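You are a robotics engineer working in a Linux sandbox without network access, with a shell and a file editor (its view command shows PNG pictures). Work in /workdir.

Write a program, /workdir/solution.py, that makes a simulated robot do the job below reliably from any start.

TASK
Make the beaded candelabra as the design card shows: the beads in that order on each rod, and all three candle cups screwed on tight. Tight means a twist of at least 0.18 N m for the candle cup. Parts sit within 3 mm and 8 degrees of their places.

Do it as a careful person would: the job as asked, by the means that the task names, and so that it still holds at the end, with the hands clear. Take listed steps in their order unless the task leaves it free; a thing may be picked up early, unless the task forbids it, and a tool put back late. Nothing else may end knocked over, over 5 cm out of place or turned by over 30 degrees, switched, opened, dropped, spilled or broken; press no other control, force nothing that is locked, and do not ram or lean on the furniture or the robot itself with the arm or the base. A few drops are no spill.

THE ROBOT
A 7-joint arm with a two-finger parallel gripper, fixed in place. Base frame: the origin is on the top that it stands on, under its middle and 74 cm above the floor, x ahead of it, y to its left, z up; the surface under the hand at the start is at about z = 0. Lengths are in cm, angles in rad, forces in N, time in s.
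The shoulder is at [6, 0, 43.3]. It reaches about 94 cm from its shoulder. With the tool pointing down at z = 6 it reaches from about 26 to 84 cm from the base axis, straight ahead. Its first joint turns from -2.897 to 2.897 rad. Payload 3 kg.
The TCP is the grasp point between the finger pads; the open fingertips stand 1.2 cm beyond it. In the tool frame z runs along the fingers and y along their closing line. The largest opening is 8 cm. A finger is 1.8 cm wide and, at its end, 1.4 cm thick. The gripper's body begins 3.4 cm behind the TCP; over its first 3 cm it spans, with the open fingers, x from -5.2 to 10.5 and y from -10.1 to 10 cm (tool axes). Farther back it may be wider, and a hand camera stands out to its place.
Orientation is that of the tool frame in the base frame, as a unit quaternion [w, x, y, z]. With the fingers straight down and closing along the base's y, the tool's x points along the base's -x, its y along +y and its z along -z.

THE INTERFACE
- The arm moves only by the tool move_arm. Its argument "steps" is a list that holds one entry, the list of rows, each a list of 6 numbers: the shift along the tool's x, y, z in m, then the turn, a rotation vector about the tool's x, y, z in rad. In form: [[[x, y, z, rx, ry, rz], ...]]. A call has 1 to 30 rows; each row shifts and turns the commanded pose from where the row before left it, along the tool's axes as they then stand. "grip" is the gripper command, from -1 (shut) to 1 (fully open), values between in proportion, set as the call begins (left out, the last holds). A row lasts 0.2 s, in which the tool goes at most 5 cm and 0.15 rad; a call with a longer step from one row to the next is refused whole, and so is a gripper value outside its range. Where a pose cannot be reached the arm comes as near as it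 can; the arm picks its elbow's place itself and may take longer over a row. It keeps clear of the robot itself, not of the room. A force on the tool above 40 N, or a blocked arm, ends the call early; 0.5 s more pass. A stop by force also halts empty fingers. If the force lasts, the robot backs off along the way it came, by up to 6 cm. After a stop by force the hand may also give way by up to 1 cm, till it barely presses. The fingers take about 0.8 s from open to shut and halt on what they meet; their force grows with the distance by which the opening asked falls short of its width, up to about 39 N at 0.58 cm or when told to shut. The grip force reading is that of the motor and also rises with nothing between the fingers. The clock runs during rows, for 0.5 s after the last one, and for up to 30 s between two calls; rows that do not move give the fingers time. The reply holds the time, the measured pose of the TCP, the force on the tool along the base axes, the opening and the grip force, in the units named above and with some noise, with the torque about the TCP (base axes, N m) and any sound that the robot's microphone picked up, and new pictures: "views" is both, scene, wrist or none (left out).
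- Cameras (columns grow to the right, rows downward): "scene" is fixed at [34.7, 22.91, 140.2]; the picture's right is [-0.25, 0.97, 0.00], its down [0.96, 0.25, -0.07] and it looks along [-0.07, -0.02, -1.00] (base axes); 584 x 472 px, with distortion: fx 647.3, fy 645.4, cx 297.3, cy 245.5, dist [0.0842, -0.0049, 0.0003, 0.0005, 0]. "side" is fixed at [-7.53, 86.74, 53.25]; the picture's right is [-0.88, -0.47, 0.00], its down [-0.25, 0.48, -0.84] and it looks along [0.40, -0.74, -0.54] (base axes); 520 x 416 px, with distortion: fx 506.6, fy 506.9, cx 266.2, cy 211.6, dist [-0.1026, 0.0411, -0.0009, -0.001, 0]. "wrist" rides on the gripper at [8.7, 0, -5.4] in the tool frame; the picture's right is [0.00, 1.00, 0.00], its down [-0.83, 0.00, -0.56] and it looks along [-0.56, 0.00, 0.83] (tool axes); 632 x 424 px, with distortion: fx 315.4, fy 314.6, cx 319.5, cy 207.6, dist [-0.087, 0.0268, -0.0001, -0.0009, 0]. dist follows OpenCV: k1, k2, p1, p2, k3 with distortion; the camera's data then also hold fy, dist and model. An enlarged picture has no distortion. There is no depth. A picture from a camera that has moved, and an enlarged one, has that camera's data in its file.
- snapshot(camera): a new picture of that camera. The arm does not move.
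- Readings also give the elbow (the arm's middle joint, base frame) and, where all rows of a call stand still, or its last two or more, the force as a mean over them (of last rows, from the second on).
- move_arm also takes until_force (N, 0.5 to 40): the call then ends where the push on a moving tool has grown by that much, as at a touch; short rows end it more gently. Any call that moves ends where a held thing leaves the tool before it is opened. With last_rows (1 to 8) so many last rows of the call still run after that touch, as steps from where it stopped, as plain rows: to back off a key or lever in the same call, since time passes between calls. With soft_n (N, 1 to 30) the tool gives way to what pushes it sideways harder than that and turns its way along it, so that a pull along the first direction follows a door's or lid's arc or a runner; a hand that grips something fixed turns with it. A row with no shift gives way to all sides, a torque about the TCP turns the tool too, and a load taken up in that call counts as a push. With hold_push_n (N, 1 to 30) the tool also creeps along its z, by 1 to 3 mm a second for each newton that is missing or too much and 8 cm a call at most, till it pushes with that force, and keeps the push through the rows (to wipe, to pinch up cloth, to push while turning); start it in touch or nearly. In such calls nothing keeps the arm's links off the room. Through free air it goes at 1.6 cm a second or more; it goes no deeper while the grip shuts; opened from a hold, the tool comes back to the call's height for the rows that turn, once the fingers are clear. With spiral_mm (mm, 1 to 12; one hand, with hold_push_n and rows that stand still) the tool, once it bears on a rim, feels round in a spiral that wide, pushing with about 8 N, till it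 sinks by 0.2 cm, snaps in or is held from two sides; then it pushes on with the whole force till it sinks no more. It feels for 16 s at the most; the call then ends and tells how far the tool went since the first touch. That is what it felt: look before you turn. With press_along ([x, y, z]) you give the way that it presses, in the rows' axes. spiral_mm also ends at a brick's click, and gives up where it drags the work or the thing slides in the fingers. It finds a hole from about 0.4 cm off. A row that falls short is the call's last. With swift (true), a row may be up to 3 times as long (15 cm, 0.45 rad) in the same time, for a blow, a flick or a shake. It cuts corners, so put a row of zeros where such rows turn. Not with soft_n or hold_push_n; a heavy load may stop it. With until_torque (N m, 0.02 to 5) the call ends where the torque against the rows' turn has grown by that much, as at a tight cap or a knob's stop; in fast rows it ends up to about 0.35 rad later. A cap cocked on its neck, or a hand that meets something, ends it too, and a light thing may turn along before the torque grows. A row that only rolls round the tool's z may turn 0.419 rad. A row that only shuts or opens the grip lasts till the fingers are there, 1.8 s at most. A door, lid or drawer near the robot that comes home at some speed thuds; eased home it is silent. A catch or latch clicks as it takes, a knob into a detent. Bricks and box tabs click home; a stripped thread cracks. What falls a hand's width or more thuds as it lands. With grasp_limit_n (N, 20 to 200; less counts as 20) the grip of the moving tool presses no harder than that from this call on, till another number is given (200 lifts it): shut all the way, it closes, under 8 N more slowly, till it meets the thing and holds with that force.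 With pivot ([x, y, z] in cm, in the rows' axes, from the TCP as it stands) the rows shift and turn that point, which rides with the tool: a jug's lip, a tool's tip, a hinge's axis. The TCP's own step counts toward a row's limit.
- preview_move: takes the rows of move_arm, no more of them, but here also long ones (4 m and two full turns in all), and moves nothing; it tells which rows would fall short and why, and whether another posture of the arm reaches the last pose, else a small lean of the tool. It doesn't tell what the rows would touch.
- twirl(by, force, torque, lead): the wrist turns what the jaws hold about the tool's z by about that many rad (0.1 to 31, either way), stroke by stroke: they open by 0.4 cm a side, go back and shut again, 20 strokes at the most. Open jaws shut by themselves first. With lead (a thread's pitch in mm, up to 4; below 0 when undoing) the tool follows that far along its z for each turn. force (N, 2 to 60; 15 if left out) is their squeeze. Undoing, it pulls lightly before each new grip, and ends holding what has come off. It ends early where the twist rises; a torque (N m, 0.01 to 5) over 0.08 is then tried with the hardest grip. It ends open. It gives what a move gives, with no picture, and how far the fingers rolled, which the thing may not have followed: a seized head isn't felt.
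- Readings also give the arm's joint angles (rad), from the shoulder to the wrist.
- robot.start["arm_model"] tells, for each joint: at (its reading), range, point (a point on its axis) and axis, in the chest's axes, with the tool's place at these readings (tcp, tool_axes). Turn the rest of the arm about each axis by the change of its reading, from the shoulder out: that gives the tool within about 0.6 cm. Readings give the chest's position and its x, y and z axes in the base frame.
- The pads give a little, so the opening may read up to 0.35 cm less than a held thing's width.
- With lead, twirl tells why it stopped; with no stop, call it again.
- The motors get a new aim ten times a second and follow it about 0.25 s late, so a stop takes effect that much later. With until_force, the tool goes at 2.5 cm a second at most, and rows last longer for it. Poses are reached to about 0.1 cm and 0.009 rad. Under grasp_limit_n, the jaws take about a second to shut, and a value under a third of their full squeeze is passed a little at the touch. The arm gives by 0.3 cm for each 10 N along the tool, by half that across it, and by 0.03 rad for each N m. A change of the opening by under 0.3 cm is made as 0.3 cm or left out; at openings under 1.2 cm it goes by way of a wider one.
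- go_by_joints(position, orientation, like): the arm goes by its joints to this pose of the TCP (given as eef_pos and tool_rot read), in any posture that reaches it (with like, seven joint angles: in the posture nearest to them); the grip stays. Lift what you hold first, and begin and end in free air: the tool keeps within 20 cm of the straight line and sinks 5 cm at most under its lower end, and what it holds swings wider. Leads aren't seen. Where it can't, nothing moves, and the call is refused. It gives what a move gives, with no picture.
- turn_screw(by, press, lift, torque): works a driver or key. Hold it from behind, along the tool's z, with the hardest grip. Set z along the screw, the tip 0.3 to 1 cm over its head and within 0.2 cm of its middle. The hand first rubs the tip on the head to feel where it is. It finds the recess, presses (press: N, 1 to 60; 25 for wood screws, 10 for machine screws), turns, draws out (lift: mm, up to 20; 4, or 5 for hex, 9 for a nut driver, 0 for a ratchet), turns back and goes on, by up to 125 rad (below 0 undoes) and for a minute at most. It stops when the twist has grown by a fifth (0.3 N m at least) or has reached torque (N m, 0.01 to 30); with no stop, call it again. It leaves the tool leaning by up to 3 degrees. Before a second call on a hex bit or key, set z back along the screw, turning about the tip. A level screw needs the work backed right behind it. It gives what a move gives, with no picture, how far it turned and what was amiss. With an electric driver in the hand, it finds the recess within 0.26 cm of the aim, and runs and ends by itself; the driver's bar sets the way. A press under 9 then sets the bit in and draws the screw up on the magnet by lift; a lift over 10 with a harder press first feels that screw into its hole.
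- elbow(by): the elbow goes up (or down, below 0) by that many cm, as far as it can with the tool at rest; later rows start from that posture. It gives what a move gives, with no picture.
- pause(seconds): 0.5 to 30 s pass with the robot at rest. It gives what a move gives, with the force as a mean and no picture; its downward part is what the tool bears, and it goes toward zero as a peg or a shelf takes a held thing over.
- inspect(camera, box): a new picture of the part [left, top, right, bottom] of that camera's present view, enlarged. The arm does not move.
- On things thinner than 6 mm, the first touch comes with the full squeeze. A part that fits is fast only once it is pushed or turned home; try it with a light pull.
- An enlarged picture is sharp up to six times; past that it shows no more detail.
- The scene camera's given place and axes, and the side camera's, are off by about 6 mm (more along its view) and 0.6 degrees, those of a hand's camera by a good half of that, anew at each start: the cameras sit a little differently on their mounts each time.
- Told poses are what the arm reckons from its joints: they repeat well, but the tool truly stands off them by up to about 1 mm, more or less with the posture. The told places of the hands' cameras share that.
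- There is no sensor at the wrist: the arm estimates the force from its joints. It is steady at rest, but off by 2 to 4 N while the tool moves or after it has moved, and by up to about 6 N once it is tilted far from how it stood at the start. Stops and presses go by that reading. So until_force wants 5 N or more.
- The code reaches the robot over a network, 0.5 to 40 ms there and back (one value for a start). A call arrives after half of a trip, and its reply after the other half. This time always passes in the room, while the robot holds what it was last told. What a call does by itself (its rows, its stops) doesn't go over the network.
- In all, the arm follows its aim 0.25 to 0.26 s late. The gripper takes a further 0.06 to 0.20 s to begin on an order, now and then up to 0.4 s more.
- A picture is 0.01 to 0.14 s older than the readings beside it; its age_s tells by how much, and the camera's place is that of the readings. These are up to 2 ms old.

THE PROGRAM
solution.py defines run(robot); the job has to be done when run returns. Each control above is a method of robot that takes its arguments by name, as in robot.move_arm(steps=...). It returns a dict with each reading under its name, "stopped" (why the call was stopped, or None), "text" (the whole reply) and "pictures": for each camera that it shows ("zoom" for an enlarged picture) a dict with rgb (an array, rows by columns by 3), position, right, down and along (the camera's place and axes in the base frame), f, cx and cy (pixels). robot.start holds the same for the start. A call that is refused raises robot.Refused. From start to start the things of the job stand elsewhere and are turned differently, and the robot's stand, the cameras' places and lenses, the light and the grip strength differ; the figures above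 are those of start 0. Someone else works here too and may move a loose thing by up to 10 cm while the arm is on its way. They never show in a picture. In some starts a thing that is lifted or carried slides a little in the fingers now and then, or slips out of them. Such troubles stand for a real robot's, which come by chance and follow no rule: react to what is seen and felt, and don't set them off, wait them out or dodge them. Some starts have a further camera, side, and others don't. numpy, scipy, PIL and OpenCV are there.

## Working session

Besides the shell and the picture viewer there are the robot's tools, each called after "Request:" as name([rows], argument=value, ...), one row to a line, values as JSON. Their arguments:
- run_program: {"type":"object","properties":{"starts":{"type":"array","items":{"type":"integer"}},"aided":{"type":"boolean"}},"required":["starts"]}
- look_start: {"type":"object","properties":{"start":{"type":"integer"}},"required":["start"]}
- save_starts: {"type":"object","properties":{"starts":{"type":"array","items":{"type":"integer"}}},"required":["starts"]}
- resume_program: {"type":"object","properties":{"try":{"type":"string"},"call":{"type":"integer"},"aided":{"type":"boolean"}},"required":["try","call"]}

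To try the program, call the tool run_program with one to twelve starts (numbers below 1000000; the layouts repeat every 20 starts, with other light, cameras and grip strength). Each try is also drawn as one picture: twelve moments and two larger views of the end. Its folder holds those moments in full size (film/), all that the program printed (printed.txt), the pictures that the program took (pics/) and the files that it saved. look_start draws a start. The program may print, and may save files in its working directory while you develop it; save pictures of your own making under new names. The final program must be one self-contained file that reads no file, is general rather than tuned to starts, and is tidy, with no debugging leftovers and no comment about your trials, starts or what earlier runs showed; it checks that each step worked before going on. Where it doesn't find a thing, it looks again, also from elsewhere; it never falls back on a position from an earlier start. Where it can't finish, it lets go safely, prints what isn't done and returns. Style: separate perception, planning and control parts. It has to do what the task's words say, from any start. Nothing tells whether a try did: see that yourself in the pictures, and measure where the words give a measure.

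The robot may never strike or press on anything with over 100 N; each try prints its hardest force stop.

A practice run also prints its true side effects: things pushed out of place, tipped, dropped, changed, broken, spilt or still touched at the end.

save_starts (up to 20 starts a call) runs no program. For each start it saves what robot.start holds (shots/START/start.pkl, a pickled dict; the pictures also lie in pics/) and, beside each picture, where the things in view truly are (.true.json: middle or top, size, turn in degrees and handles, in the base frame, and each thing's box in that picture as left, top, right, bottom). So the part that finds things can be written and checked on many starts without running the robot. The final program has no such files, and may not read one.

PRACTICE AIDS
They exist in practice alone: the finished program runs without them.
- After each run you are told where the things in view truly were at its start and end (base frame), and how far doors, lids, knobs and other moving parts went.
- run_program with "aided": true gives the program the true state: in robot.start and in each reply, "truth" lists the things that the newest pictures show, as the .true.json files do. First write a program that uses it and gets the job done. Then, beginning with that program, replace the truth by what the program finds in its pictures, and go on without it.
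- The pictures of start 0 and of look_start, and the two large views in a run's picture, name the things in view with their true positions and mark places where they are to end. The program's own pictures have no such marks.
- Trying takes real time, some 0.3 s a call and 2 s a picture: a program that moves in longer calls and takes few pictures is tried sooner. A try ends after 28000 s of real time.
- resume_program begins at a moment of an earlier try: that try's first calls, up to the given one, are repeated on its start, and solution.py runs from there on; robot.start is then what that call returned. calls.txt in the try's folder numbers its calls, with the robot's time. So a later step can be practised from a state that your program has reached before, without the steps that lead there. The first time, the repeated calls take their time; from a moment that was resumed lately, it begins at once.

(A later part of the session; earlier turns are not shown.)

```bash
cd /workdir && cat solution.py | sed -n 1,520p
```

```text
"""Builds the beaded candelabra: threads the beads on the three rods and screws the cups on.

Lengths are in cm and angles in rad, in the base frame unless a name says otherwise.
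The file has four parts: the facts of the job, perception, planning and control.
"""
from collections import namedtuple
from copy import copy
from dataclasses import dataclass, field, replace
from functools import lru_cache, partial

import cv2
import numpy as np
from scipy.optimize import least_squares
from scipy.spatial.transform import Rotation

UP = np.array([0.0, 0.0, 1.0])


def unit(v):
    v = np.asarray(v, float)
    return v / np.maximum(np.linalg.norm(v, axis=-1, keepdims=True), 1e-9)


def turn(vector):
    return Rotation.from_rotvec(vector).as_matrix()


def turn_onto(a, b):
    """The smallest rotation that takes direction a to direction b."""
    return turn(unit(np.cross(a, b)) * angle_between(a, b))


def angle_between(a, b):
    return np.arccos(np.clip(np.sum(unit(a) * unit(b), -1), -1, 1))


def turn_between(axes, others):
    """The angle of the rotation from one frame to another."""
    return np.arccos(np.clip((np.sum(axes * others, (-1, -2)) - 1) / 2, -1, 1))


def across(axis):
    """Two unit vectors at right angles to the axis and to each other."""
    first = unit(np.cross(axis, [0.377, 0.924, 0.061]))
    return first, np.cross(axis, first)


def spread_directions(count):
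    """Unit vectors spread evenly over the sphere, the upper half first."""
    i = np.arange(count)
    z = 1 - 2 * i / (count - 1)
    r = np.sqrt(1 - z * z)
    return np.column_stack([r * np.cos(2.39996 * i), r * np.sin(2.39996 * i), z])


def ramp(value, low, high):
    return np.clip((value - low) / (high - low), 0, 1)


@dataclass
class Pose:
    """A place of the tool; the columns of `axes` are its x, y and z."""
    position: np.ndarray
    axes: np.ndarray

    def to_base(self, local):
        return self.position + np.asarray(local) @ self.axes.T

    def to_tool(self, points):
        return (points - self.position) @ self.axes

    def moved(self, shift):
        return Pose(self.position + shift, self.axes)

    def raised_to(self, height):
        return self.moved(UP * max(height - self.position[2], 0))

    def drawn_back_to(self, height):
        return self.moved(self.axes[:, 2] * max(height - self.position[2], 0) / self.axes[2, 2])

    def spun(self, angle):
        """Turned about the upright, clockwise as seen from above."""
        return Pose(self.position, turn(-angle * UP) @ self.axes)


# ======================================================================================
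# The job: its parts and their sizes
# ======================================================================================

@dataclass(frozen=True)
class Shape:
    """A turned part. Heights run along its axis from its middle, where it is gripped."""
    radius: float       # where it is gripped
    below: float        # from the middle to the lower end
    above: float        # from the middle to the upper end
    outline: tuple      # (radius, height) points of its convex profile
    rings: tuple        # sharp circular edges: (radius, height, facing, weight)

    @property
    def widest(self):
        return max(r for r, _ in self.outline)

    @property
    def profile(self):
        """The outline with the rim of the lower end."""
        return np.array(self.outline + ((0.7, -self.below),))

    def depth(self, upness):
        """How far it reaches below its middle when its axis has this upward part."""
        upness = np.asarray(upness)[..., None]
        radii, heights = self.profile.T
        return np.max(radii * np.sqrt(np.maximum(1 - upness ** 2, 0)) - heights * upness, -1)


def bead_shape(radius, half, flat):
    h = np.linspace(-half, half, 25)
    r = np.sqrt(radius ** 2 - (radius ** 2 - flat ** 2) * (h / half) ** 2)
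    edges = ((0.27, half - 0.08, 0.7), (0.37, half, 0.4), (flat, half, 0.5))
    rings = tuple((a, s * b, s, w) for s in (1, -1) for a, b, w in edges)
    return Shape(radius, half, half, tuple(zip(r, h)), rings)


ROUND = bead_shape(1.478, 1.25, 0.82)
SHAPES = {
    "gold": bead_shape(1.138, 0.45, 0.92),
    "purple": bead_shape(1.583, 0.55, 1.09),
    "blue": bead_shape(1.187, 1.3, 0.79),
    "teal": ROUND,
    "green": ROUND,
    "cup": Shape(1.29, 2.3, 1.1, ((2.18, -1.2), (2.18, -1.1), (1.29, 1.1)),
                 ((2.18, -1.1, 1, 1.0), (1.29, 1.1, 1, 1.0), (1.09, 1.1, 1, 1.0))),
}

BASE_SIZE, BASE_TOP = (25.0, 8.4), 2.6
FELT_SIZE, MAT_SIZE, MAT_TOP = (20.4, 20.4), (21.0, 21.0), 0.8
ROD_PLACES, ROD_TIPS = (-8.5, 0.0, 8.5), (10.4, 15.1, 10.4)
ROD_RADIUS, DOME_RADIUS = 0.247, 0.23
THREAD_END, THREAD_PITCH, CUP_TRAVEL = 1.45, 0.1, 0.4

Grip = namedtuple("Grip", "height opening")     # on a cup: the TCP's height over its middle, the fingers' gap
BY_SOCKET, BY_RIM = Grip(0.75, 3.5), Grip(-0.7, 5.3)

OUTER_BEADS = ("gold", "teal", "blue", "gold")
MIDDLE_BEADS = ("gold", "green", "purple", "blue", "purple", "green", "gold")
DESIGN = (OUTER_BEADS, MIDDLE_BEADS, OUTER_BEADS)


@dataclass(eq=False)
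class Part:
    kind: str
    centre: np.ndarray
    score: float = 1.0
    axis: np.ndarray = field(default_factory=UP.copy)      # taken as upright till it is seen from close by


@dataclass(eq=False)
class Rod:
    name: str
    design: tuple
    tip: np.ndarray
    beads: int = 0              # how many of its beads are on it
    has_cup: bool = False
    turned: float = 0.0         # how far its cup has been screwed on
    seated: bool = False        # whether the cup has met the beads
    stiff_strokes: int = 0
    tight: bool = False

    def seat(self, count):
        """The point of the rod's axis on top of so many beads."""
        return np.append(self.tip[:2], BASE_TOP + sum(2 * SHAPES[kind].above for kind in self.design[:count]))

    @property
    def bare(self):
        return self.tip[2] - self.seat(self.beads)[2]

    @property
    def top_part(self):
        """The next bead where it belongs or, when all are on, the cup where it is by now."""
        kind = (self.design + ("cup",))[self.beads]
        proud = max(CUP_TRAVEL - self.turned * THREAD_PITCH / (2 * np.pi), 0) if kind == "cup" else 0
        return Part(kind, self.seat(self.beads) + (SHAPES[kind].below + proud) * UP)


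@dataclass
class Slab:
    """A flat rectangular thing on the table: the base or a mat."""
    centre: np.ndarray
    yaw: float
    size: tuple
    top: float
    score: float = 0.0

    @property
    def along(self):
        return np.array([np.cos(self.yaw), np.sin(self.yaw)])

    def outside(self, xy):
        """How far points lie outside the outline; negative inside."""
        d = xy - self.centre
        lengthwise, sideways = d @ self.along, d @ [-self.along[1], self.along[0]]
        return np.maximum(np.abs(lengthwise) - self.size[0] / 2, np.abs(sideways) - self.size[1] / 2)


STAND = Slab(np.array([-10.0, 4.2]), 0.0, (50.0, 35.4), 10.2)      # the plate that the arm stands on



# ======================================================================================
# Perception
# ======================================================================================

class View:
    """A picture with the pose and lens of its camera."""

    def __init__(self, picture, mount=np.zeros(6)):
        u, _, v = np.linalg.svd(np.column_stack([picture[k] for k in ("right", "down", "along")]))
        self.origin = np.asarray(picture["position"], float) + u @ v @ mount[:3]
        self.axes = u @ v @ turn(mount[3:])
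        self.focal = np.array([picture["f"], picture.get("fy", picture["f"])], float)
        self.centre = np.array([picture["cx"], picture["cy"]], float)
        self.dist = np.asarray(picture.get("dist", np.zeros(5)), float)
        self.rgb = np.ascontiguousarray(picture["rgb"])

    def depth(self, points):
        return (points - self.origin) @ self.axes[:, 2]

    def project(self, points):
        local = (points - self.origin) @ self.axes
        flat = local[..., :2] / np.maximum(local[..., 2:], 0.5)
        if self.dist.any():
            r2 = np.sum(flat * flat, -1, keepdims=True)
            x, y = flat[..., :1], flat[..., 1:]
            k1, k2, p1, p2 = self.dist[:4]
            flat = flat * (1 + k1 * r2 + k2 * r2 * r2) + np.concatenate(
                [2 * p1 * x * y + p2 * (r2 + 2 * x * x), p1 * (r2 + 2 * y * y) + 2 * p2 * x * y], -1)
        return flat * self.focal + self.centre

    def local_rays(self, pixels):
        flat = (np.asarray(pixels, float).reshape(-1, 1, 2) - self.centre) / self.focal
        flat = cv2.undistortPointsIter(flat, np.eye(3), self.dist, None, None, (3, 20, 1e-7))[:, 0]
        return np.column_stack([flat, np.ones(len(flat))])

    def rays(self, pixels):
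        return unit(self.local_rays(pixels) @ self.axes.T)


def sample(image, pixels, smooth=True):
    """The image's values at the pixels, zero outside."""
    flat = np.asarray(pixels, np.float32).reshape(-1, 2)
    rows = np.zeros((-(-len(flat) // 1024) * 1024, 2), np.float32)
    rows[:len(flat)] = flat
    values = cv2.remap(image, rows.reshape(-1, 1024, 2), None,
                       cv2.INTER_LINEAR if smooth else cv2.INTER_NEAREST)
    return values.reshape(len(rows), -1)[:len(flat)].reshape(pixels.shape[:-1] + image.shape[2:])


def chroma(rgb):
    """Logarithms of red over green and of green over blue, which shading leaves alone."""
    log = np.log(cv2.GaussianBlur(rgb.astype(np.float32), (0, 0), 0.7) + 4)
    return log[..., 0] - log[..., 1], log[..., 1] - log[..., 2]


class Palette:
    """Tells the colours apart, with the camera's colour cast taken from the table top."""

    def __init__(self, images):
        rg, gb = np.concatenate([np.reshape(chroma(im[::3, ::3]), (2, -1)) for im in images], 1)
        wood = (rg > 0.18) & (rg < 0.5) & (gb > 0.3) & (gb < 0.8)
        self.cast = np.median(rg[wood]) - 0.32, np.median(gb[wood]) - 0.47

    def classes(self, rgb):
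        """For each colour, how surely each pixel has it, from 0 to 1."""
        rg, gb = chroma(rgb)
        rg, gb = rg - 0.7 * self.cast[0], gb - 0.7 * self.cast[1]
        yellow = gb - 1.4 * rg
        gold = ramp(yellow, 0.14, 0.28) * ramp(rg, -0.16, -0.08)
        return {
            "gold": gold,
            "cup": gold,
            "green": ramp(-rg, 0.08, 0.2) * ramp(gb + 0.35 * rg, 0.0, 0.15),
            "teal": ramp(-rg, 0.12, 0.25) * ramp(-gb - 0.35 * rg, -0.1, 0.05) * ramp(gb, -0.28, -0.15),
            "blue": ramp(-gb, 0.2, 0.35) * ramp(-rg - 0.12 * gb, -0.05, 0.05),
            "purple": ramp(-gb, 0.08, 0.2) * ramp(rg + 0.2 * gb, 0.0, 0.1),
            "wood": ramp(rg, 0.2, 0.25) * ramp(gb, 0.27, 0.33) * ramp(-yellow, -0.28, -0.14),
            "grey": ramp(-np.hypot(rg - 0.1, gb - 0.11), -0.24, -0.15),
        }


CELL = 0.25
GRID_ORIGIN = np.array([-30.0, -75.0])
GRID = np.stack(np.meshgrid(np.arange(520), np.arange(620), indexing="ij"), -1) * CELL + GRID_ORIGIN


def cells(xy):
    """Points as (column, row) of the maps of the table."""
    return ((np.asarray(xy)[..., :2] - GRID_ORIGIN) / CELL)[..., ::-1]


def disc(radius):
    reach = int(radius / CELL + 1e-6)
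    i, j = np.mgrid[-reach:reach + 1, -reach:reach + 1]
    return (np.hypot(i, j) * CELL <= radius + 1e-6).astype(np.uint8)


def clear_of_fingers(shape):
    """The part of a whole hand picture that the open fingers leave free."""
    mask = np.ones(shape[:2], np.uint8)
    left = np.array([[0, 424], [0, 365], [105, 315], [125, 275], [220, 275], [220, 390], [140, 424]])
    cv2.fillPoly(mask, [left, np.column_stack([640 - left[:, 0], left[:, 1]])], 0)
    return mask


def calibrate(pictures, palette):
    """The error of the hand camera's told pose, and the points in space that were matched.

    Matched rays have to meet, and those that end on wood have to meet on the table top.
    """
    views, features = [View(p) for p in pictures], []
    sift, matcher = cv2.SIFT_create(1500, contrastThreshold=0.015), cv2.BFMatcher()
    for view in views:
        points, codes = sift.detectAndCompute(cv2.cvtColor(view.rgb, cv2.COLOR_RGB2GRAY),
                                              clear_of_fingers(view.rgb.shape))
        pixels = np.array([p.pt for p in points]).reshape(-1, 2)
        wood = sample(cv2.blur(palette.classes(view.rgb)["wood"], (5, 5)), pixels) > 0.8 if points else []
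        features.append((view.local_rays(pixels) if points else [], codes, wood))
    pairs = [(i, j, features[i][0][m.queryIdx], features[j][0][m.trainIdx], features[i][2][m.queryIdx])
             for i in range(len(views)) for j in range(i)
             if min(len(features[i][0]), len(features[j][0])) > 10
             and np.linalg.norm(views[i].origin - views[j].origin) < 35
             for m, other in matcher.knnMatch(features[i][1], features[j][1], k=2)
             if m.distance < 0.7 * other.distance]
    origins, axes = np.array([v.origin for v in views]), np.array([v.axes for v in views])

    def meet(mount, first, second, ray_a, ray_b):
        places, frames = origins + axes @ mount[:3], axes @ turn(mount[3:])
        u = unit(np.einsum("nij,nj->ni", frames[first], ray_a))
        v = unit(np.einsum("nij,nj->ni", frames[second], ray_b))
        baseline, normal = places[second] - places[first], np.cross(u, v)
        sine = np.linalg.norm(normal, axis=1) + 1e-9
        reach = np.sum(np.cross(baseline, v) * normal, 1) / sine ** 2
        return np.sum(baseline * normal, 1) / sine, places[first] + reach[:, None] * u, sine

    *matches, wood = map(np.array, zip(*pairs))
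    miss, points, _ = meet(np.zeros(6), *matches)
    keep = (np.abs(miss) < 2.5) & (points[:, 2] > -3) & (points[:, 2] < 32)
    matches, wood = [m[keep] for m in matches], wood[keep]

    def errors(mount):
        miss, points, sine = meet(mount, *matches)
        return np.concatenate([miss, 0.7 * (points[:, 2] * sine)[wood], 0.1 * mount[:3], 5 * mount[3:]])

    mount = np.zeros(6)
    for tolerance in (0.3, 0.06):
        mount = least_squares(errors, mount, loss="cauchy", f_scale=tolerance, x_scale=[1] * 3 + [0.02] * 3).x
    miss, points, sine = meet(mount, *matches)
    return mount, points[(np.abs(miss) < 0.12) & (sine > 0.15)]


class Survey:
    """Whole hand pictures from several places, laid over each other on level planes."""

    def __init__(self, views, palette):
        self.views = views
        self.classes = [{k: (255 * c).astype(np.uint8) for k, c in palette.classes(v.rgb).items()} for v in views]
        self.mask = clear_of_fingers(views[0].rgb.shape)

    def plane(self, view, height, stride=1):
        """Where the cells of a level plane fall in a picture, and whether they show in it."""
        coarse = GRID[::4, ::4] + (4 - stride) / 2 * CELL
        points = np.dstack([coarse, np.full(coarse.shape[:2], height)])
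        ahead = view.depth(points) > 0.5 * np.linalg.norm(points - view.origin, axis=-1)
        pixels = np.where(ahead[..., None], view.project(points), -1e5).astype(np.float32)
        pixels = cv2.resize(pixels, None, fx=4 / stride, fy=4 / stride)
        return pixels, cv2.remap(self.mask, pixels, None, cv2.INTER_NEAREST)

    def mosaic(self, names, height):
        """For each colour its mean over the pictures, on the level plane of that height."""
        sums, count = {name: np.zeros(GRID.shape[:2], np.float32) for name in names}, 0.7
        for view, classes in zip(self.views, self.classes):
            pixels, shown = self.plane(view, height)
            weight = shown * (view.origin[2] ** 2 / (np.sum((GRID - view.origin[:2]) ** 2, -1)
                                                     + view.origin[2] ** 2)).astype(np.float32) ** 2
            count = count + 4 * weight
            for name in names:
                sums[name] += cv2.remap(classes[name], pixels, None, cv2.INTER_LINEAR) * weight * (4 / 255)
        return {name: total / count for name, total in sums.items()}


def find_slabs(survey, size, top, count, taken=()):
    """Grey rectangles of a known size, by their inside against a band around them."""
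    grey = survey.mosaic(["grey"], top)["grey"]
    small = cv2.resize(grey, None, fx=0.25, fy=0.25, interpolation=cv2.INTER_AREA)
    around = np.dstack(np.mgrid[-18:19, -18:19]).astype(float)
    yaws = np.arange(0, np.pi / 2 if size[0] == size[1] else np.pi, 0.06)
    scores = []
    for yaw in yaws:
        outside = Slab(np.zeros(2), yaw, size, top).outside(around)
        inner, band = outside < -0.3, (outside > 0.5) & (outside < 2.7)
        scores.append(cv2.filter2D(small, -1, (inner / inner.sum() - band / band.sum()).astype(np.float32)))
    best, turned, places, slabs = np.max(scores, 0), np.argmax(scores, 0), GRID[::4, ::4] + 1.5 * CELL, []
    for _ in range(count):
        for other in list(taken) + slabs:
            best[other.outside(places) < size[1] / 3] = -1
        at = np.unravel_index(np.argmax(best), best.shape)
        slabs.append(fit_slab(grey, Slab(places[at], yaws[turned[at]], size, top, best[at])))
    return slabs


def fit_slab(grey, slab):
    """Moves a rectangle till its sides lie on the steps in the map."""
    t = np.linspace(-1, 1, 30)[:, None]
    half = np.array(slab.size) / 2
    sides = [(np.array(n), np.array(n[::-1])) for n in ((1, 0), (-1, 0), (0, 1), (0, -1))]
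    edge = np.concatenate([n * half + t * s * (half - 1.8) for n, s in sides])
    normals = np.repeat([n for n, _ in sides], len(t), 0)
    pose, rng = np.append(slab.centre, slab.yaw), np.random.default_rng(0)
    for size in np.geomspace(0.7, 0.03, 14):
        trials = pose + rng.normal(0, size, (120, 3)) * [1, 1, 0.1]
        cos, sin = np.cos(trials[:, 2:]), np.sin(trials[:, 2:])
        inside, beyond = (sample(grey, cells(np.stack(
            [trials[:, :1] + cos * p[:, 0] - sin * p[:, 1], trials[:, 1:2] + sin * p[:, 0] + cos * p[:, 1]], -1)))
            for p in (edge + side * max(size, 0.3) * normals for side in (-1, 1)))
        pose = trials[np.argsort(-np.mean(inside - beyond, 1))[:8]].mean(0)
    return Slab(pose[:2], pose[2], slab.size, slab.top, slab.score)


def find_parts(survey, base, mats, card):
    """Round spots of a part's colour and size, best first. Weak ones may be something else."""
    low = survey.mosaic(["gold", "purple"], 1.1)
    high = survey.mosaic(["blue", "teal", "green", "cup"], 1.8)
    raised = survey.mosaic(list(SHAPES), BASE_TOP + 1)
    on_base = base.outside(GRID) < -0.3
    barred = card.covers(GRID, -0.2) if card else np.zeros(GRID.shape[:2], bool)
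    for place in ROD_PLACES:
        barred |= np.linalg.norm(GRID - base.centre - place * base.along, axis=-1) < 1.8
    parts = []
    for kind, colour in {**low, **high}.items():
        shape = SHAPES[kind]
        radius = shape.widest
        ring = disc(radius + 1.3).astype(np.float32)
        spot = np.pad(disc(radius - 0.2), (len(ring) - len(disc(radius - 0.2))) // 2).astype(np.float32)
        ring -= np.pad(disc(radius + 0.55), (len(ring) - len(disc(radius + 0.55))) // 2)
        kernel = spot / spot.sum() - 1.6 * ring / ring.sum()
        score = np.where(on_base, cv2.filter2D(raised[kind], -1, kernel), cv2.filter2D(colour, -1, kernel))
        score[barred] = 0
        for at in zip(*np.nonzero((score > 0.13) & (score == cv2.dilate(score, disc(radius * 1.3))))):
            floor = max([s.top for s in [base, *mats] if s.outside(GRID[at]) < 0], default=0.0)
            parts.append(Part(kind, np.append(GRID[at], floor + shape.below), float(score[at])))
    parts.sort(key=lambda p: -p.score)
    return [p for i, p in enumerate(parts) if not any(
        p.kind in ("gold", "cup") and q.kind in ("gold", "cup") and np.linalg.norm((p.centre - q.centre)[:2]) < 2
        for q in parts[:i])]


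@dataclass
class Card:
    """The leaning design card: a point of its foot, its level axes, its slope and its extent."""
    foot: np.ndarray
    back: np.ndarray
    slope: float
    sides: tuple
    top: float

    def beside(self, xy):
        """How far points lie beyond the card's left or right edge; negative between them."""
        sideways = (xy - self.foot) @ [-self.back[1], self.back[0]]
        return np.maximum(self.sides[0] - sideways, sideways - self.sides[1])

    def covers(self, xy, ahead=0.0):
        """Whether points lie under or behind the card, or up to so far ahead of it."""
        return (self.beside(xy) < 0) & ((xy - self.foot) @ self.back > -ahead)

    def distance(self, points):
        face = (points[..., 2] - (points[..., :2] - self.foot) @ self.back * self.slope) / np.hypot(1, self.slope)
        return np.maximum(np.maximum(face, points[..., 2] - self.top), self.beside(points[..., :2]))


def find_card(points):
    """The sloping plane that holds most of the matched points above the parts."""
    points, rng, best = points[points[:, 2] > 3.5], np.random.default_rng(0), np.zeros(0, bool)
    for _ in range(300 if len(points) > 40 else 0):
        a, b, c = points[rng.choice(len(points), 3, replace=False)]
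        normal = unit(np.cross(b - a, c - a))
        near = np.abs((points - a) @ normal) < 0.3
        if 0.2 < abs(normal[2]) < 0.85 and near.sum() > best.sum():
            best = near
    if best.sum() < 40:
        return None
    points = points[best]
    middle = points.mean(0)
    normal = np.linalg.svd(points - middle, full_matrices=False)[2][2]
    back = unit(-normal[:2] * np.sign(normal[2]))
    slope = np.linalg.norm(normal[:2]) / abs(normal[2])
    sideways = (points - middle)[:, :2] @ [-back[1], back[0]]
    return Card(middle[:2] - back * middle[2] / slope, back, slope,
                tuple(np.percentile(sideways, [1, 99]) + [-4, 4]), max(np.percentile(points[:, 2], 99) + 3, 26))


def map_clutter(survey, slabs, parts, card):
    """Heights of all that is neither table, slab nor part, carved out by the rays that reach those."""
    known = (STAND.outside(GRID) < 7) | np.any([slab.outside(GRID) < 0.3 for slab in slabs], 0)
    if card:
        known |= card.covers(GRID, 3.5) & ~card.covers(GRID, -card.top / card.slope)
    grounds = []
    for view, classes in zip(survey.views, survey.classes):
        ground = (np.maximum(classes["wood"], classes["gold"]) > 127).astype(np.uint8)
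        for slab in slabs:
            sideways = np.array([-slab.along[1], slab.along[0]])
            corners = np.array([[*(slab.centre + a * slab.along * slab.size[0] + b * sideways * slab.size[1]), z]
                                for a in np.linspace(-0.5, 0.5, 5) for b in np.linspace(-0.5, 0.5, 5)
                                for z in (0, slab.top)])
            corners = corners[view.depth(corners) > 0.5 * np.linalg.norm(corners - view.origin, axis=1)]
            if len(corners):
                cv2.fillConvexPoly(ground, cv2.convexHull(np.rint(view.project(corners)).astype(np.int32)), 1)
        for part in parts:
            if view.depth(part.centre) > 10:
                cv2.circle(ground, tuple(int(v) for v in view.project(part.centre)),
                           int(1.25 * SHAPES[part.kind].radius * view.focal[0] / view.depth(part.centre)), 1, -1)
        grounds.append(cv2.morphologyEx(ground, cv2.MORPH_OPEN, np.ones((5, 5), np.uint8)))
```

```bash
cd /workdir && cat solution.py | sed -n 520,940p
```

```text
    def solid(height):
        free = shown = 0
        for view, ground in zip(survey.views, grounds):
            pixels, inside = survey.plane(view, height, 2)
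            free, shown = free + inside * cv2.remap(ground, pixels, None, cv2.INTER_NEAREST), shown + inside
        return (free < np.where(shown > 8, 2, 1)), shown

    footprint = cv2.morphologyEx(solid(0.3)[0].astype(np.uint8), cv2.MORPH_OPEN, np.ones((3, 3), np.uint8))
    near = cv2.dilate(footprint, disc(1.0)) > 0
    heights, standing = np.where(footprint, 1.0, 0.0).astype(np.float32), footprint > 0
    for level in np.arange(1.0, 27.0):
        filled, shown = solid(level)
        standing = filled & near & (cv2.dilate(standing.astype(np.uint8), np.ones((3, 3), np.uint8)) > 0) \
            & (standing | (shown > 2) & (level < 13))
        heights[standing] = level + 1
    heights = cv2.resize(heights, None, fx=2, fy=2, interpolation=cv2.INTER_NEAREST)
    return np.where(known, 0, heights).astype(np.float32)


class Evidence:
    """The edges in one enlarged picture and, for a part, where its colour is."""

    def __init__(self, view, near, colour=None):
        self.view = view
        self.scale = view.focal[0] / view.depth(near)
        log = cv2.GaussianBlur(np.log(view.rgb.astype(np.float32) + 6), (0, 0), 1.3)
        dx, dy = (cv2.Sobel(log, -1, *order) / 8 for order in ((1, 0), (0, 1)))
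        a, b = np.sum(dx * dx - dy * dy, -1), np.sum(2 * dx * dy, -1)
        energy = np.hypot(a, b) + 1e-12
        strength, way = np.sqrt(energy), np.arctan2(b, a) / 2
        grid = np.dstack(np.meshgrid(np.arange(a.shape[1]), np.arange(a.shape[0])))
        step = np.dstack([np.cos(way), np.sin(way)])
        crest = (strength >= sample(strength, grid + step)) & (strength > sample(strength, grid - step))
        weight = crest * energy / (energy + (3 * np.median(strength) + 0.003) ** 2)
        self.edges = np.dstack([weight * a / energy, weight * b / energy]).astype(np.float32)
        self.colour = np.zeros(a.shape, np.float32) if colour is None else colour.astype(np.float32)
        self.levels = {}

    def level(self, blur):
        """Edge directions and colour, smoothed over `blur` cm."""
        if blur not in self.levels:
            sigma = max(blur * self.scale, 1.0)
            edges = cv2.GaussianBlur(self.edges, (0, 0), sigma) * sigma * 2.4
            edges /= np.maximum(np.linalg.norm(edges, axis=-1, keepdims=True), 1)
            self.levels[blur] = edges, cv2.GaussianBlur(self.colour, (0, 0), sigma)
        return self.levels[blur]

    def lines(self, points, tangents):
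        """Short lines in space as pixels with normals."""
        pixels = self.view.project(points)
        along = unit(self.view.project(points + 0.01 * tangents) - pixels)
        return pixels.astype(np.float32), np.stack([along[..., 1], -along[..., 0]], -1).astype(np.float32)

    def part_contours(self, shape, centres, axes, count=64):
        """Pixels, normals and weights of a part's outline and rings, and the outline's length."""
        eye = self.view.origin - centres
        reach = np.linalg.norm(eye, axis=-1, keepdims=True)
        sight, axis = (eye / reach)[:, None], axes[:, None]
        phase = (np.arange(count) + 0.5) * 2 * np.pi / count
        cos, sin = np.cos(phase)[:, None], np.sin(phase)[:, None]
        first = unit(np.cross(self.view.axes[:, 1], sight))
        outward = cos * first + sin * np.cross(sight, first)
        normal = unit(outward + sight * shape.radius / reach[:, None])
        lean = np.sum(normal * axis, -1, keepdims=True)
        profile = np.array(shape.outline)
        table = np.linspace(-1, 1, 201)
        touch = profile[np.argmax(np.sqrt(1 - table ** 2)[:, None] * profile[:, 0]
                                  + table[:, None] * profile[:, 1], 1)]
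        touch = touch[np.rint(lean[..., 0] * 100 + 100).astype(int)]
        points = [centres[:, None] + touch[..., :1] * unit(normal - lean * axis) + touch[..., 1:] * axis]
        tangents = [np.cross(sight, outward)]
        weights = [np.full(lean.shape[:2], 1.0 / count)]
        first, second = across(axis)
        radial = cos[::2] * first + sin[::2] * second
        for radius, height, facing, weight in shape.rings:
            middle = centres[:, None] + height * axis
            seen = facing * np.sum(unit(self.view.origin - middle) * axis, -1)
            points.append(middle + radius * radial)
            tangents.append(np.cross(axis, radial))
            weights.append(np.repeat(ramp(seen, 0.1, 0.3) * weight * 2 / count, radial.shape[1], 1))
        pixels, normals = self.lines(np.concatenate(points, 1), np.concatenate(tangents, 1))
        normals[:, :count] *= np.sign(np.sum(
            normals[:, :count] * (pixels[:, :count] - pixels[:, :count].mean(1, keepdims=True)), -1))[..., None]
        return pixels, normals, np.concatenate(weights, 1), count

    def rod_contours(self, tips, bare):
        """The same for the end of a rod: its dome, its sides and both edges of its thread."""
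        sight = unit(self.view.origin - tips[0])
        side = unit(np.cross(UP, sight))
        toward, arc = np.cross(side, UP), np.linspace(0.15, np.pi - 0.15, 16)[:, None]
        drops = np.linspace(DOME_RADIUS, min(bare, 2.4), 14)[:, None]
        pieces = [(s * ROD_RADIUS * side - drops * UP, UP + 0 * drops, 0.3) for s in (1, -1)]
        for bulge, radius, drop, weight in ((np.cross(sight, side), DOME_RADIUS, DOME_RADIUS, 0.4),
                                            (toward, DOME_RADIUS, DOME_RADIUS, 0.2),
                                            (toward, ROD_RADIUS, THREAD_END, 0.25 * (bare > 1.6))):
            pieces.append((radius * (np.cos(arc) * side + np.sin(arc) * bulge) - drop * UP,
                           np.cos(arc) * bulge - np.sin(arc) * side, weight))
        points, tangents = (np.concatenate([piece[i] for piece in pieces]) for i in (0, 1))
        weights = np.concatenate([np.full(len(p), weight / len(p)) for p, _, weight in pieces])
        return *self.lines(tips[:, None] + points, tangents), weights / weights.sum(), 0

    def match(self, pixels, normals, weights, outline, blur):
        """How well contours lie on edges, and how well the outline encloses the colour."""
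        edges, colour = self.level(blur)
        nx, ny = normals[..., 0], normals[..., 1]
        found = sample(edges, pixels)
        score = np.sum(weights * (found[..., 0] * (nx * nx - ny * ny) + found[..., 1] * 2 * nx * ny - 0.15), -1)
        if outline:
            rim, step = pixels[..., :outline, :], normals[..., :outline, :] * np.float32((0.05 + blur) * self.scale)
            score += 0.6 * np.mean(sample(colour, rim - step) - sample(colour, rim + step), -1)
        return score

    def search(self, contours, guess, span, blur):
        """For each set of contours its best match over sideways shifts, and the shifted place."""
        steps = np.arange(-span, span + 0.01, 1.25 * blur)
        shifts = np.dstack(np.meshgrid(steps, steps)).reshape(-1, 2)
        scores = np.array([self.match(contours[0] + np.float32(s * self.scale), *contours[1:], blur) for s in shifts])
        return scores.max(0), guess + shifts[scores.argmax(0)] @ self.view.axes[:, :2].T


def climb(score, start, spread, stages):
    """Improves a guess by ever closer random trials. Returns it with its score."""
    rng = np.random.default_rng(0)
    for blur, rounds in stages:
        for size in np.geomspace(1.0, 0.3, rounds) * blur:
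            trials = start + rng.normal(0, size, (90, len(spread))) @ spread
            trials[0] = start
            scores = score(trials, blur)
            start = trials[np.argsort(-scores)[:6]].mean(0)
    return start, scores.max()


def refine_part(shape, evidence, pose, stages):
    """Improves a part's middle and axis, given as six numbers, on one picture."""
    def score(trials, blur):
        return evidence.match(*evidence.part_contours(shape, trials[:, :3], unit(trials[:, 3:])), blur)

    sight, spread = unit(evidence.view.origin - pose[:3]), np.eye(6)
    spread[:3, :3] = 0.6 * np.eye(3) + 1.3 * np.outer(sight, sight)
    return climb(score, np.append(pose[:3], unit(pose[3:])), spread, stages)


def triangulate(sightings, height=None, depth_error=0.015):
    """The point that suits pairs of camera place and seen point, and a known height."""
    normal, target = np.zeros((3, 3)), np.zeros(3)
    if height is not None:
        normal, target = np.outer(UP, UP) / 0.06 ** 2, UP * height / 0.06 ** 2
    for origin, point in sightings:
        along = np.outer(unit(point - origin), unit(point - origin))
        weight = ((np.eye(3) - along) / 0.002 ** 2 + along / depth_error ** 2) / np.sum((point - origin) ** 2)
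        normal, target = normal + weight, target + weight @ point
    return np.linalg.solve(normal, target)


def axis_gap(kind, a, b):
    """The angle between two axes; a bead is the same either way up."""
    angle = angle_between(a, b)
    return angle if kind == "cup" else np.minimum(angle, np.pi - angle)


@dataclass
class Fit:
    """A part as the pictures show it."""
    sightings: list
    axis: np.ndarray
    score: float

    @property
    def centre(self):
        return triangulate(self.sightings)

    def centre_near(self, expected):
        """The middle, with its distance from the camera taken from an expected place if the picture agrees."""
        origin, point = self.sightings[-1]
        sight = unit(point - origin)
        further = (expected - point) @ sight
        agrees = abs(further) < 0.4 and np.linalg.norm(expected - point - further * sight) < 0.2
        return point + 0.75 * further * sight * agrees


def fit_part(kind, evidence, guess, axes, span, likely=None):
    """Finds a part near a guess, with its axis near one of those given; in doubt, near the likely one."""
    def doubt(axis):
        return 0.0 if likely is None else 0.35 * np.minimum(axis_gap(kind, axis, likely), 0.6)

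    shape, found = SHAPES[kind], []
    scores, places = zip(*(e.search(e.part_contours(shape, np.tile(guess, (len(axes), 1)), axes, 32), guess, span, 0.08)
                           for e in evidence))
    scores = np.mean(scores, 0) - doubt(axes)
    while len(found) < 4 and scores.max() > -1:
        best = np.argmax(scores)
        poses, matches = zip(*(refine_part(shape, e, np.append(p[best], axes[best]), ((0.08, 4), (0.035, 4)))
                               for e, p in zip(evidence, places)))
        axis = unit(np.sum(poses, 0)[3:])
        found.append((np.mean(matches) - max(angle_between(p[3:], axis) for p in poses), axis, poses))
        scores[axis_gap(kind, axes, axes[best]) < 0.35] = -1
    score, _, poses = max(found, key=lambda f: f[0] - doubt(f[1]))
    poses = [refine_part(shape, e, p, ((0.035, 3), (0.015, 6)))[0] for e, p in zip(evidence, poses)]
    axis = unit(sum(unit(p[3:]) * e.scale for e, p in zip(evidence, poses)))
    return Fit([(e.view.origin, p[:3]) for e, p in zip(evidence, poses)], axis, score)


def fit_rod(evidence, rod, span):
    """A sighting of a rod's tip near where it is thought to be, with its score."""
    def score(tips, blur):
        return evidence.match(*evidence.rod_contours(tips, rod.bare), blur)

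    _, places = evidence.search(evidence.rod_contours(rod.tip[None], rod.bare), rod.tip, span, 0.035)
    tip, match = climb(score, places[0], evidence.view.axes[:, :2].T, ((0.035, 2), (0.015, 4)))
    return (evidence.view.origin, tip), match


# ======================================================================================
# Planning
# ======================================================================================

SHOULDER = np.array([6.0, 0.0, 43.3])
UPPER_ARM, FOREARM, ELBOW_OFFSET, WRIST_OFFSET, HAND_LENGTH = 31.6, 38.4, 8.25, 8.8, 20.7
JOINT_LOW = np.array([-2.862, -1.728, -2.862, 0.105, -2.862, -0.576, -3.648])
JOINT_HIGH = np.array([2.862, 1.728, 2.862, 3.037, 2.862, 3.124, 2.077])
COLUMN_RADIUS, LINK_RADIUS = 8.5, 6.5
DOWN = np.diag([-1.0, 1.0, -1.0])
TOOL_X, TOOL_Y, TOOL_Z = np.eye(3)
FINGER_REACH = 1.15
CAMERA_PLACE = np.array([8.7, 0.0, -5.4])


Links = namedtuple("Links", "positions axes elbows wrists wrist_axes")


def forward_kinematics(joints):
    """For rows of joint angles: the tool's positions and axes, the elbows, and the wrists with their axes."""
    steps = [turn(np.outer(joints[:, i], TOOL_Y if i % 2 else TOOL_Z)) for i in range(7)]
    upper = steps[0] @ steps[1] @ steps[2]
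    elbows = SHOULDER + upper @ [ELBOW_OFFSET, 0, UPPER_ARM]
    fore = upper @ steps[3]
    wrists = elbows + fore @ [-ELBOW_OFFSET, 0, FOREARM]
    hand = fore @ steps[4] @ steps[5]
    return Links(wrists + hand @ [-WRIST_OFFSET, 0, HAND_LENGTH], hand @ steps[6], elbows, wrists, hand[..., 1])


def shoulder_room(joints):
    """For rows of joint angles: how far the wrist and the last link stay outside the zone round the shoulder."""
    links, axis = forward_kinematics(joints), turn(np.outer(joints[:, 0], UP)) @ TOOL_Y
    points = np.array([links.wrists + side * links.wrist_axes for side in (-5, 5)]
                      + [links.positions - back * links.axes[..., 2] for back in (12, 17, 22, 27)]) - SHOULDER
    distances = np.linalg.norm(points - np.clip(np.sum(points * axis, -1, keepdims=True), -6, 6) * axis, axis=-1)
    return np.minimum(distances[:2].min(0) - 15.0, distances[2:].min(0) - 13.5)


def inverse_kinematics(pose, count=120):
    """Rows of joint angles that reach a pose, for evenly spread angles of the last joint."""
    q7 = np.linspace(JOINT_LOW[6], JOINT_HIGH[6], count)
    x6, z6 = np.outer(np.cos(q7), pose.axes[:, 0]) - np.outer(np.sin(q7), pose.axes[:, 1]), pose.axes[:, 2]
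    y6 = np.cross(z6, x6)
    wrist = pose.position - HAND_LENGTH * z6 + WRIST_OFFSET * x6 - SHOULDER
    upper, fore = np.hypot(UPPER_ARM, ELBOW_OFFSET), np.hypot(FOREARM, ELBOW_OFFSET)
    rows = []
    with np.errstate(invalid="ignore", divide="ignore"):
        q4 = (np.arccos((np.sum(wrist ** 2, 1) - upper ** 2 - fore ** 2) / (2 * upper * fore))
              + np.arctan2(ELBOW_OFFSET, UPPER_ARM) + np.arctan2(ELBOW_OFFSET, FOREARM))
        wrist_x = ELBOW_OFFSET * (np.cos(q4) - 1) - UPPER_ARM * np.sin(q4)
        wrist_z = ELBOW_OFFSET * np.sin(q4) + UPPER_ARM * np.cos(q4) + FOREARM
        a, b = wrist @ z6, -np.sum(wrist * x6, 1)
        for branch in (1, -1):
            q6 = (np.arctan2(b, a) + branch * np.arccos(wrist_z / np.hypot(a, b)) + 1.8) % (2 * np.pi) - 1.8
            z5 = np.outer(np.cos(q6), z6) - np.sin(q6)[:, None] * x6
            x5, x4 = np.cross(y6, z5), (wrist - wrist_z[:, None] * z5) / wrist_x[:, None]
            y4 = np.cross(z5, x4)
            q5 = np.arctan2(np.sum(x5 * y4, 1), np.sum(x5 * x4, 1))
            z3 = np.cos(q4)[:, None] * z5 - np.sin(q4)[:, None] * x4
            for lean in (1, -1):
                q1 = np.arctan2(lean * z3[:, 1], lean * z3[:, 0])
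                y2 = np.column_stack([-np.sin(q1), np.cos(q1), 0 * q1])
                q3 = np.arctan2(-np.sum(y4 * np.cross(y2, z3), 1), np.sum(y4 * y2, 1))
                rows.append(np.column_stack([q1, lean * np.arccos(z3[:, 2]), q3, q4, q5, q6, q7]))
        rows = np.concatenate(rows)
        return rows[np.all((rows > JOINT_LOW) & (rows < JOINT_HIGH), 1)]


def box_points(low, high, step):
    """Points on the faces of a box in the tool frame, but for the face toward the wrist."""
    ranges = [np.linspace(a, b, int(np.ceil((b - a) / s)) + 1) for a, b, s in zip(low, high, (step, step, 1.5 * step))]
    points = np.stack(np.meshgrid(*ranges), -1).reshape(-1, 3)
    return points[np.any(np.isclose(points, low)[:, :2], 1) | np.any(np.isclose(points, high), 1)]


def hand_body():
    """Points on the gripper's body, its camera and the last link, in the tool frame."""
    boxes = (((-3.2, -10.2, -10.5), (3.2, 10.2, -3.4)), ((-5.2, -1.7, -9.5), (-3.2, 1.7, -4.2)),
             ((7.0, -1.7, -9.0), (11.6, 1.7, -4.4)), ((3.2, -1.0, -11.5), (8.5, 1.0, -5.5)),
             ((-4.0, 4.0, -16.0), (4.0, 8.8, -11.0)))
    link = [(4.7 * np.cos(a), 4.7 * np.sin(a), z) for a in np.arange(0, 6.2, 0.4) for z in np.arange(-25.5, -10, 3)]
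    return np.concatenate([box_points(low, high, 1.61) for low, high in boxes] + [link])


@lru_cache(None)
def finger_points(opening):
    one = np.concatenate([box_points((-0.9, 0, -1.0), (0.9, 1.4, FINGER_REACH), 0.72),
                          box_points((-1.05, 0, -3.4), (1.05, 2.4, -1.4), 1.2)]) + TOOL_Y * opening / 2
    return np.concatenate([one, one * [1, -1, 1]])


BODY_POINTS = hand_body()


def prism_distance(sideways, above):
    """The distance to an upright prism, from those to its wall and to its top."""
    return np.where((sideways > 0) & (above > 0), np.hypot(sideways, above), np.maximum(sideways, above))


class World:
    """All that stands on the table, and how far points in space are from it."""
    FAR = 4.0       # greater distances are not told apart

    def __init__(self, base, mats, card, clutter, parts, rods):
        self.base, self.mats, self.card, self.parts, self.rods = base, mats, card, parts, rods
        self.slack = 0.0        # how far the hand may enter the clutter's hull, which is wider than the clutter
        free = [(clutter <= z).astype(np.uint8) for z in range(32)]
        beside = [np.minimum(cv2.distanceTransform(f, cv2.DIST_L2, 5) * CELL, self.FAR) for f in free]
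        self.clutter = np.array(
            [np.min([np.hypot(beside[z - k], max(k - 1, 0)) for k in range(min(z, 4) + 1)], 0)
             - np.clip(clutter - z - 0.5, 0, cv2.distanceTransform(1 - free[z], cv2.DIST_L2, 5) * CELL)
             for z in range(32)], np.float32)

    def with_slack(self, slack):
        world = copy(self)
        world.slack = slack
        return world

    def without(self, part):
        world = copy(self)
        world.parts = [other for other in self.parts if other is not part]
        return world

    def floor(self, xy, margin=0.0):
        """The height of the table, a mat or the base under points."""
        return np.max([slab.top * (slab.outside(xy[..., :2]) < margin) for slab in (self.base, *self.mats)], 0)

    def resting_heights(self, part):
        """The least and the greatest height at which a part's middle lies if it rests on what is under it."""
        phase = np.linspace(0, 2 * np.pi, 32)[:, None, None]
        first, second = across(part.axis)
        radii, heights = SHAPES[part.kind].profile.T[..., None]
        skin = (radii * (np.cos(phase) * first + np.sin(phase) * second) + heights * part.axis).reshape(-1, 3)
        return [np.max(self.floor(part.centre + skin, margin) - skin[:, 2]) for margin in (-0.25, 0.25)]

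    def pillars(self, without):
        """The rods with their loads, the loose parts and the arm's column as (place, radius, top)."""
        yield SHOULDER[:2], COLUMN_RADIUS, 52.0
        cup = SHAPES["cup"]
        for rod in self.rods:
            if rod is not without:
                seat = rod.seat(rod.beads)[2]
                yield rod.tip[:2], 1.55 if rod.beads else 0.0, seat
                if rod.has_cup:
                    yield rod.tip[:2], cup.widest, seat + 1.3
                    yield rod.tip[:2], cup.radius, seat + cup.below + cup.above
                yield rod.tip[:2], 0.75, rod.tip[2]
        for part in self.parts:
            if part is not without:
                shape = SHAPES[part.kind]
                yield part.centre[:2], shape.widest, part.centre[2] + shape.above + 0.2

    def distance(self, points, without=None):
        """The distance of points from all but the table, the mats and one rod or part."""
        flat = points.reshape(-1, 3)
        x, y, z = np.array(flat.T, np.float32, order="C")
        index = (z, (x - GRID_ORIGIN[0]) / CELL + 0.5, (y - GRID_ORIGIN[1]) / CELL + 0.5)
        nearest = self.clutter.ravel()[np.ravel_multi_index([i.astype(int) for i in index], self.clutter.shape, "clip")]
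        nearest += self.slack
        for slab in (self.base, STAND):
            near = np.flatnonzero(z < slab.top + self.FAR)
            nearest[near] = np.minimum(nearest[near], prism_distance(slab.outside(flat[near, :2]), z[near] - slab.top))
        if self.card:
            nearest = np.minimum(nearest, self.card.distance(flat))
        low, high = (np.array([extreme(x), extreme(y), extreme(z)]) for extreme in (np.min, np.max))
        for place, radius, top in self.pillars(without):
            reach = radius + self.FAR
            if low[2] < top + self.FAR and np.all((place > low[:2] - reach) & (place < high[:2] + reach)):
                square = (x - float(place[0])) ** 2 + (y - float(place[1])) ** 2
                near = np.flatnonzero((square < reach ** 2) & (z < top + self.FAR))
                nearest[near] = np.minimum(nearest[near], prism_distance(np.sqrt(square[near]) - radius, z[near] - top))
        return nearest.reshape(points.shape[:-1])

    def above_floor(self, points, margin):
        """The height of points over what lies under them, as far as it is small."""
        heights = points[..., 2].copy()
        low = heights < BASE_TOP + 2.5
        heights[low] -= self.floor(points[low], margin)
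        return heights

    def body_room(self, positions, axes):
        """For poses of the hand: the room round its body."""
        points = positions[:, None] + BODY_POINTS @ np.swapaxes(axes, 1, 2)
        return np.minimum(self.distance(points), self.above_floor(points, 0.5)).min(1)

    def finger_room(self, positions, axes, opening, target=None):
        """For poses of the hand: the room round its fingers, under them, and under them if a mat lay nearer."""
        points = positions[:, None] + finger_points(round(opening, 1)) @ np.swapaxes(axes, 1, 2)
        return self.distance(points, target).min(1), *(self.above_floor(points, m).min(1) for m in (0.0, 0.3))

    def link_room(self, joints):
        """For rows of joint angles: the room round the forearm and the wrist."""
        positions, axes, elbows, wrists, sides = forward_kinematics(joints)
        centres = np.stack([(elbows + wrists) / 2, (elbows + 3 * wrists) / 4 + 6 * sides, wrists + 7 * sides, wrists,
                            positions - HAND_LENGTH * axes[..., 2]], 1)
        points = (centres[:, :, None] + LINK_RADIUS * spread_directions(30)[8:]).reshape(len(joints), -1, 3)
        return np.minimum(self.distance(points), points[..., 2] - MAT_TOP).min(1)

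    @property
    def transit_height(self):
        """The height of the TCP at which the hand and its load pass over the candelabra."""
        return ROD_TIPS[1] + 4 + 2.5 * self.rods[1].has_cup


BEAD_PITCHES = np.radians([-36, -24, -12, -6, 0, 6, 12, 24, 36])    # how the tool may lean against a hole
CUP_PITCHES = np.radians([-18, -12, -6, 0, 6, 12, 18])
OPENING_MARGIN = 0.45
HOPELESS = 25.0                         # the cost of a step for which there is no plan
```

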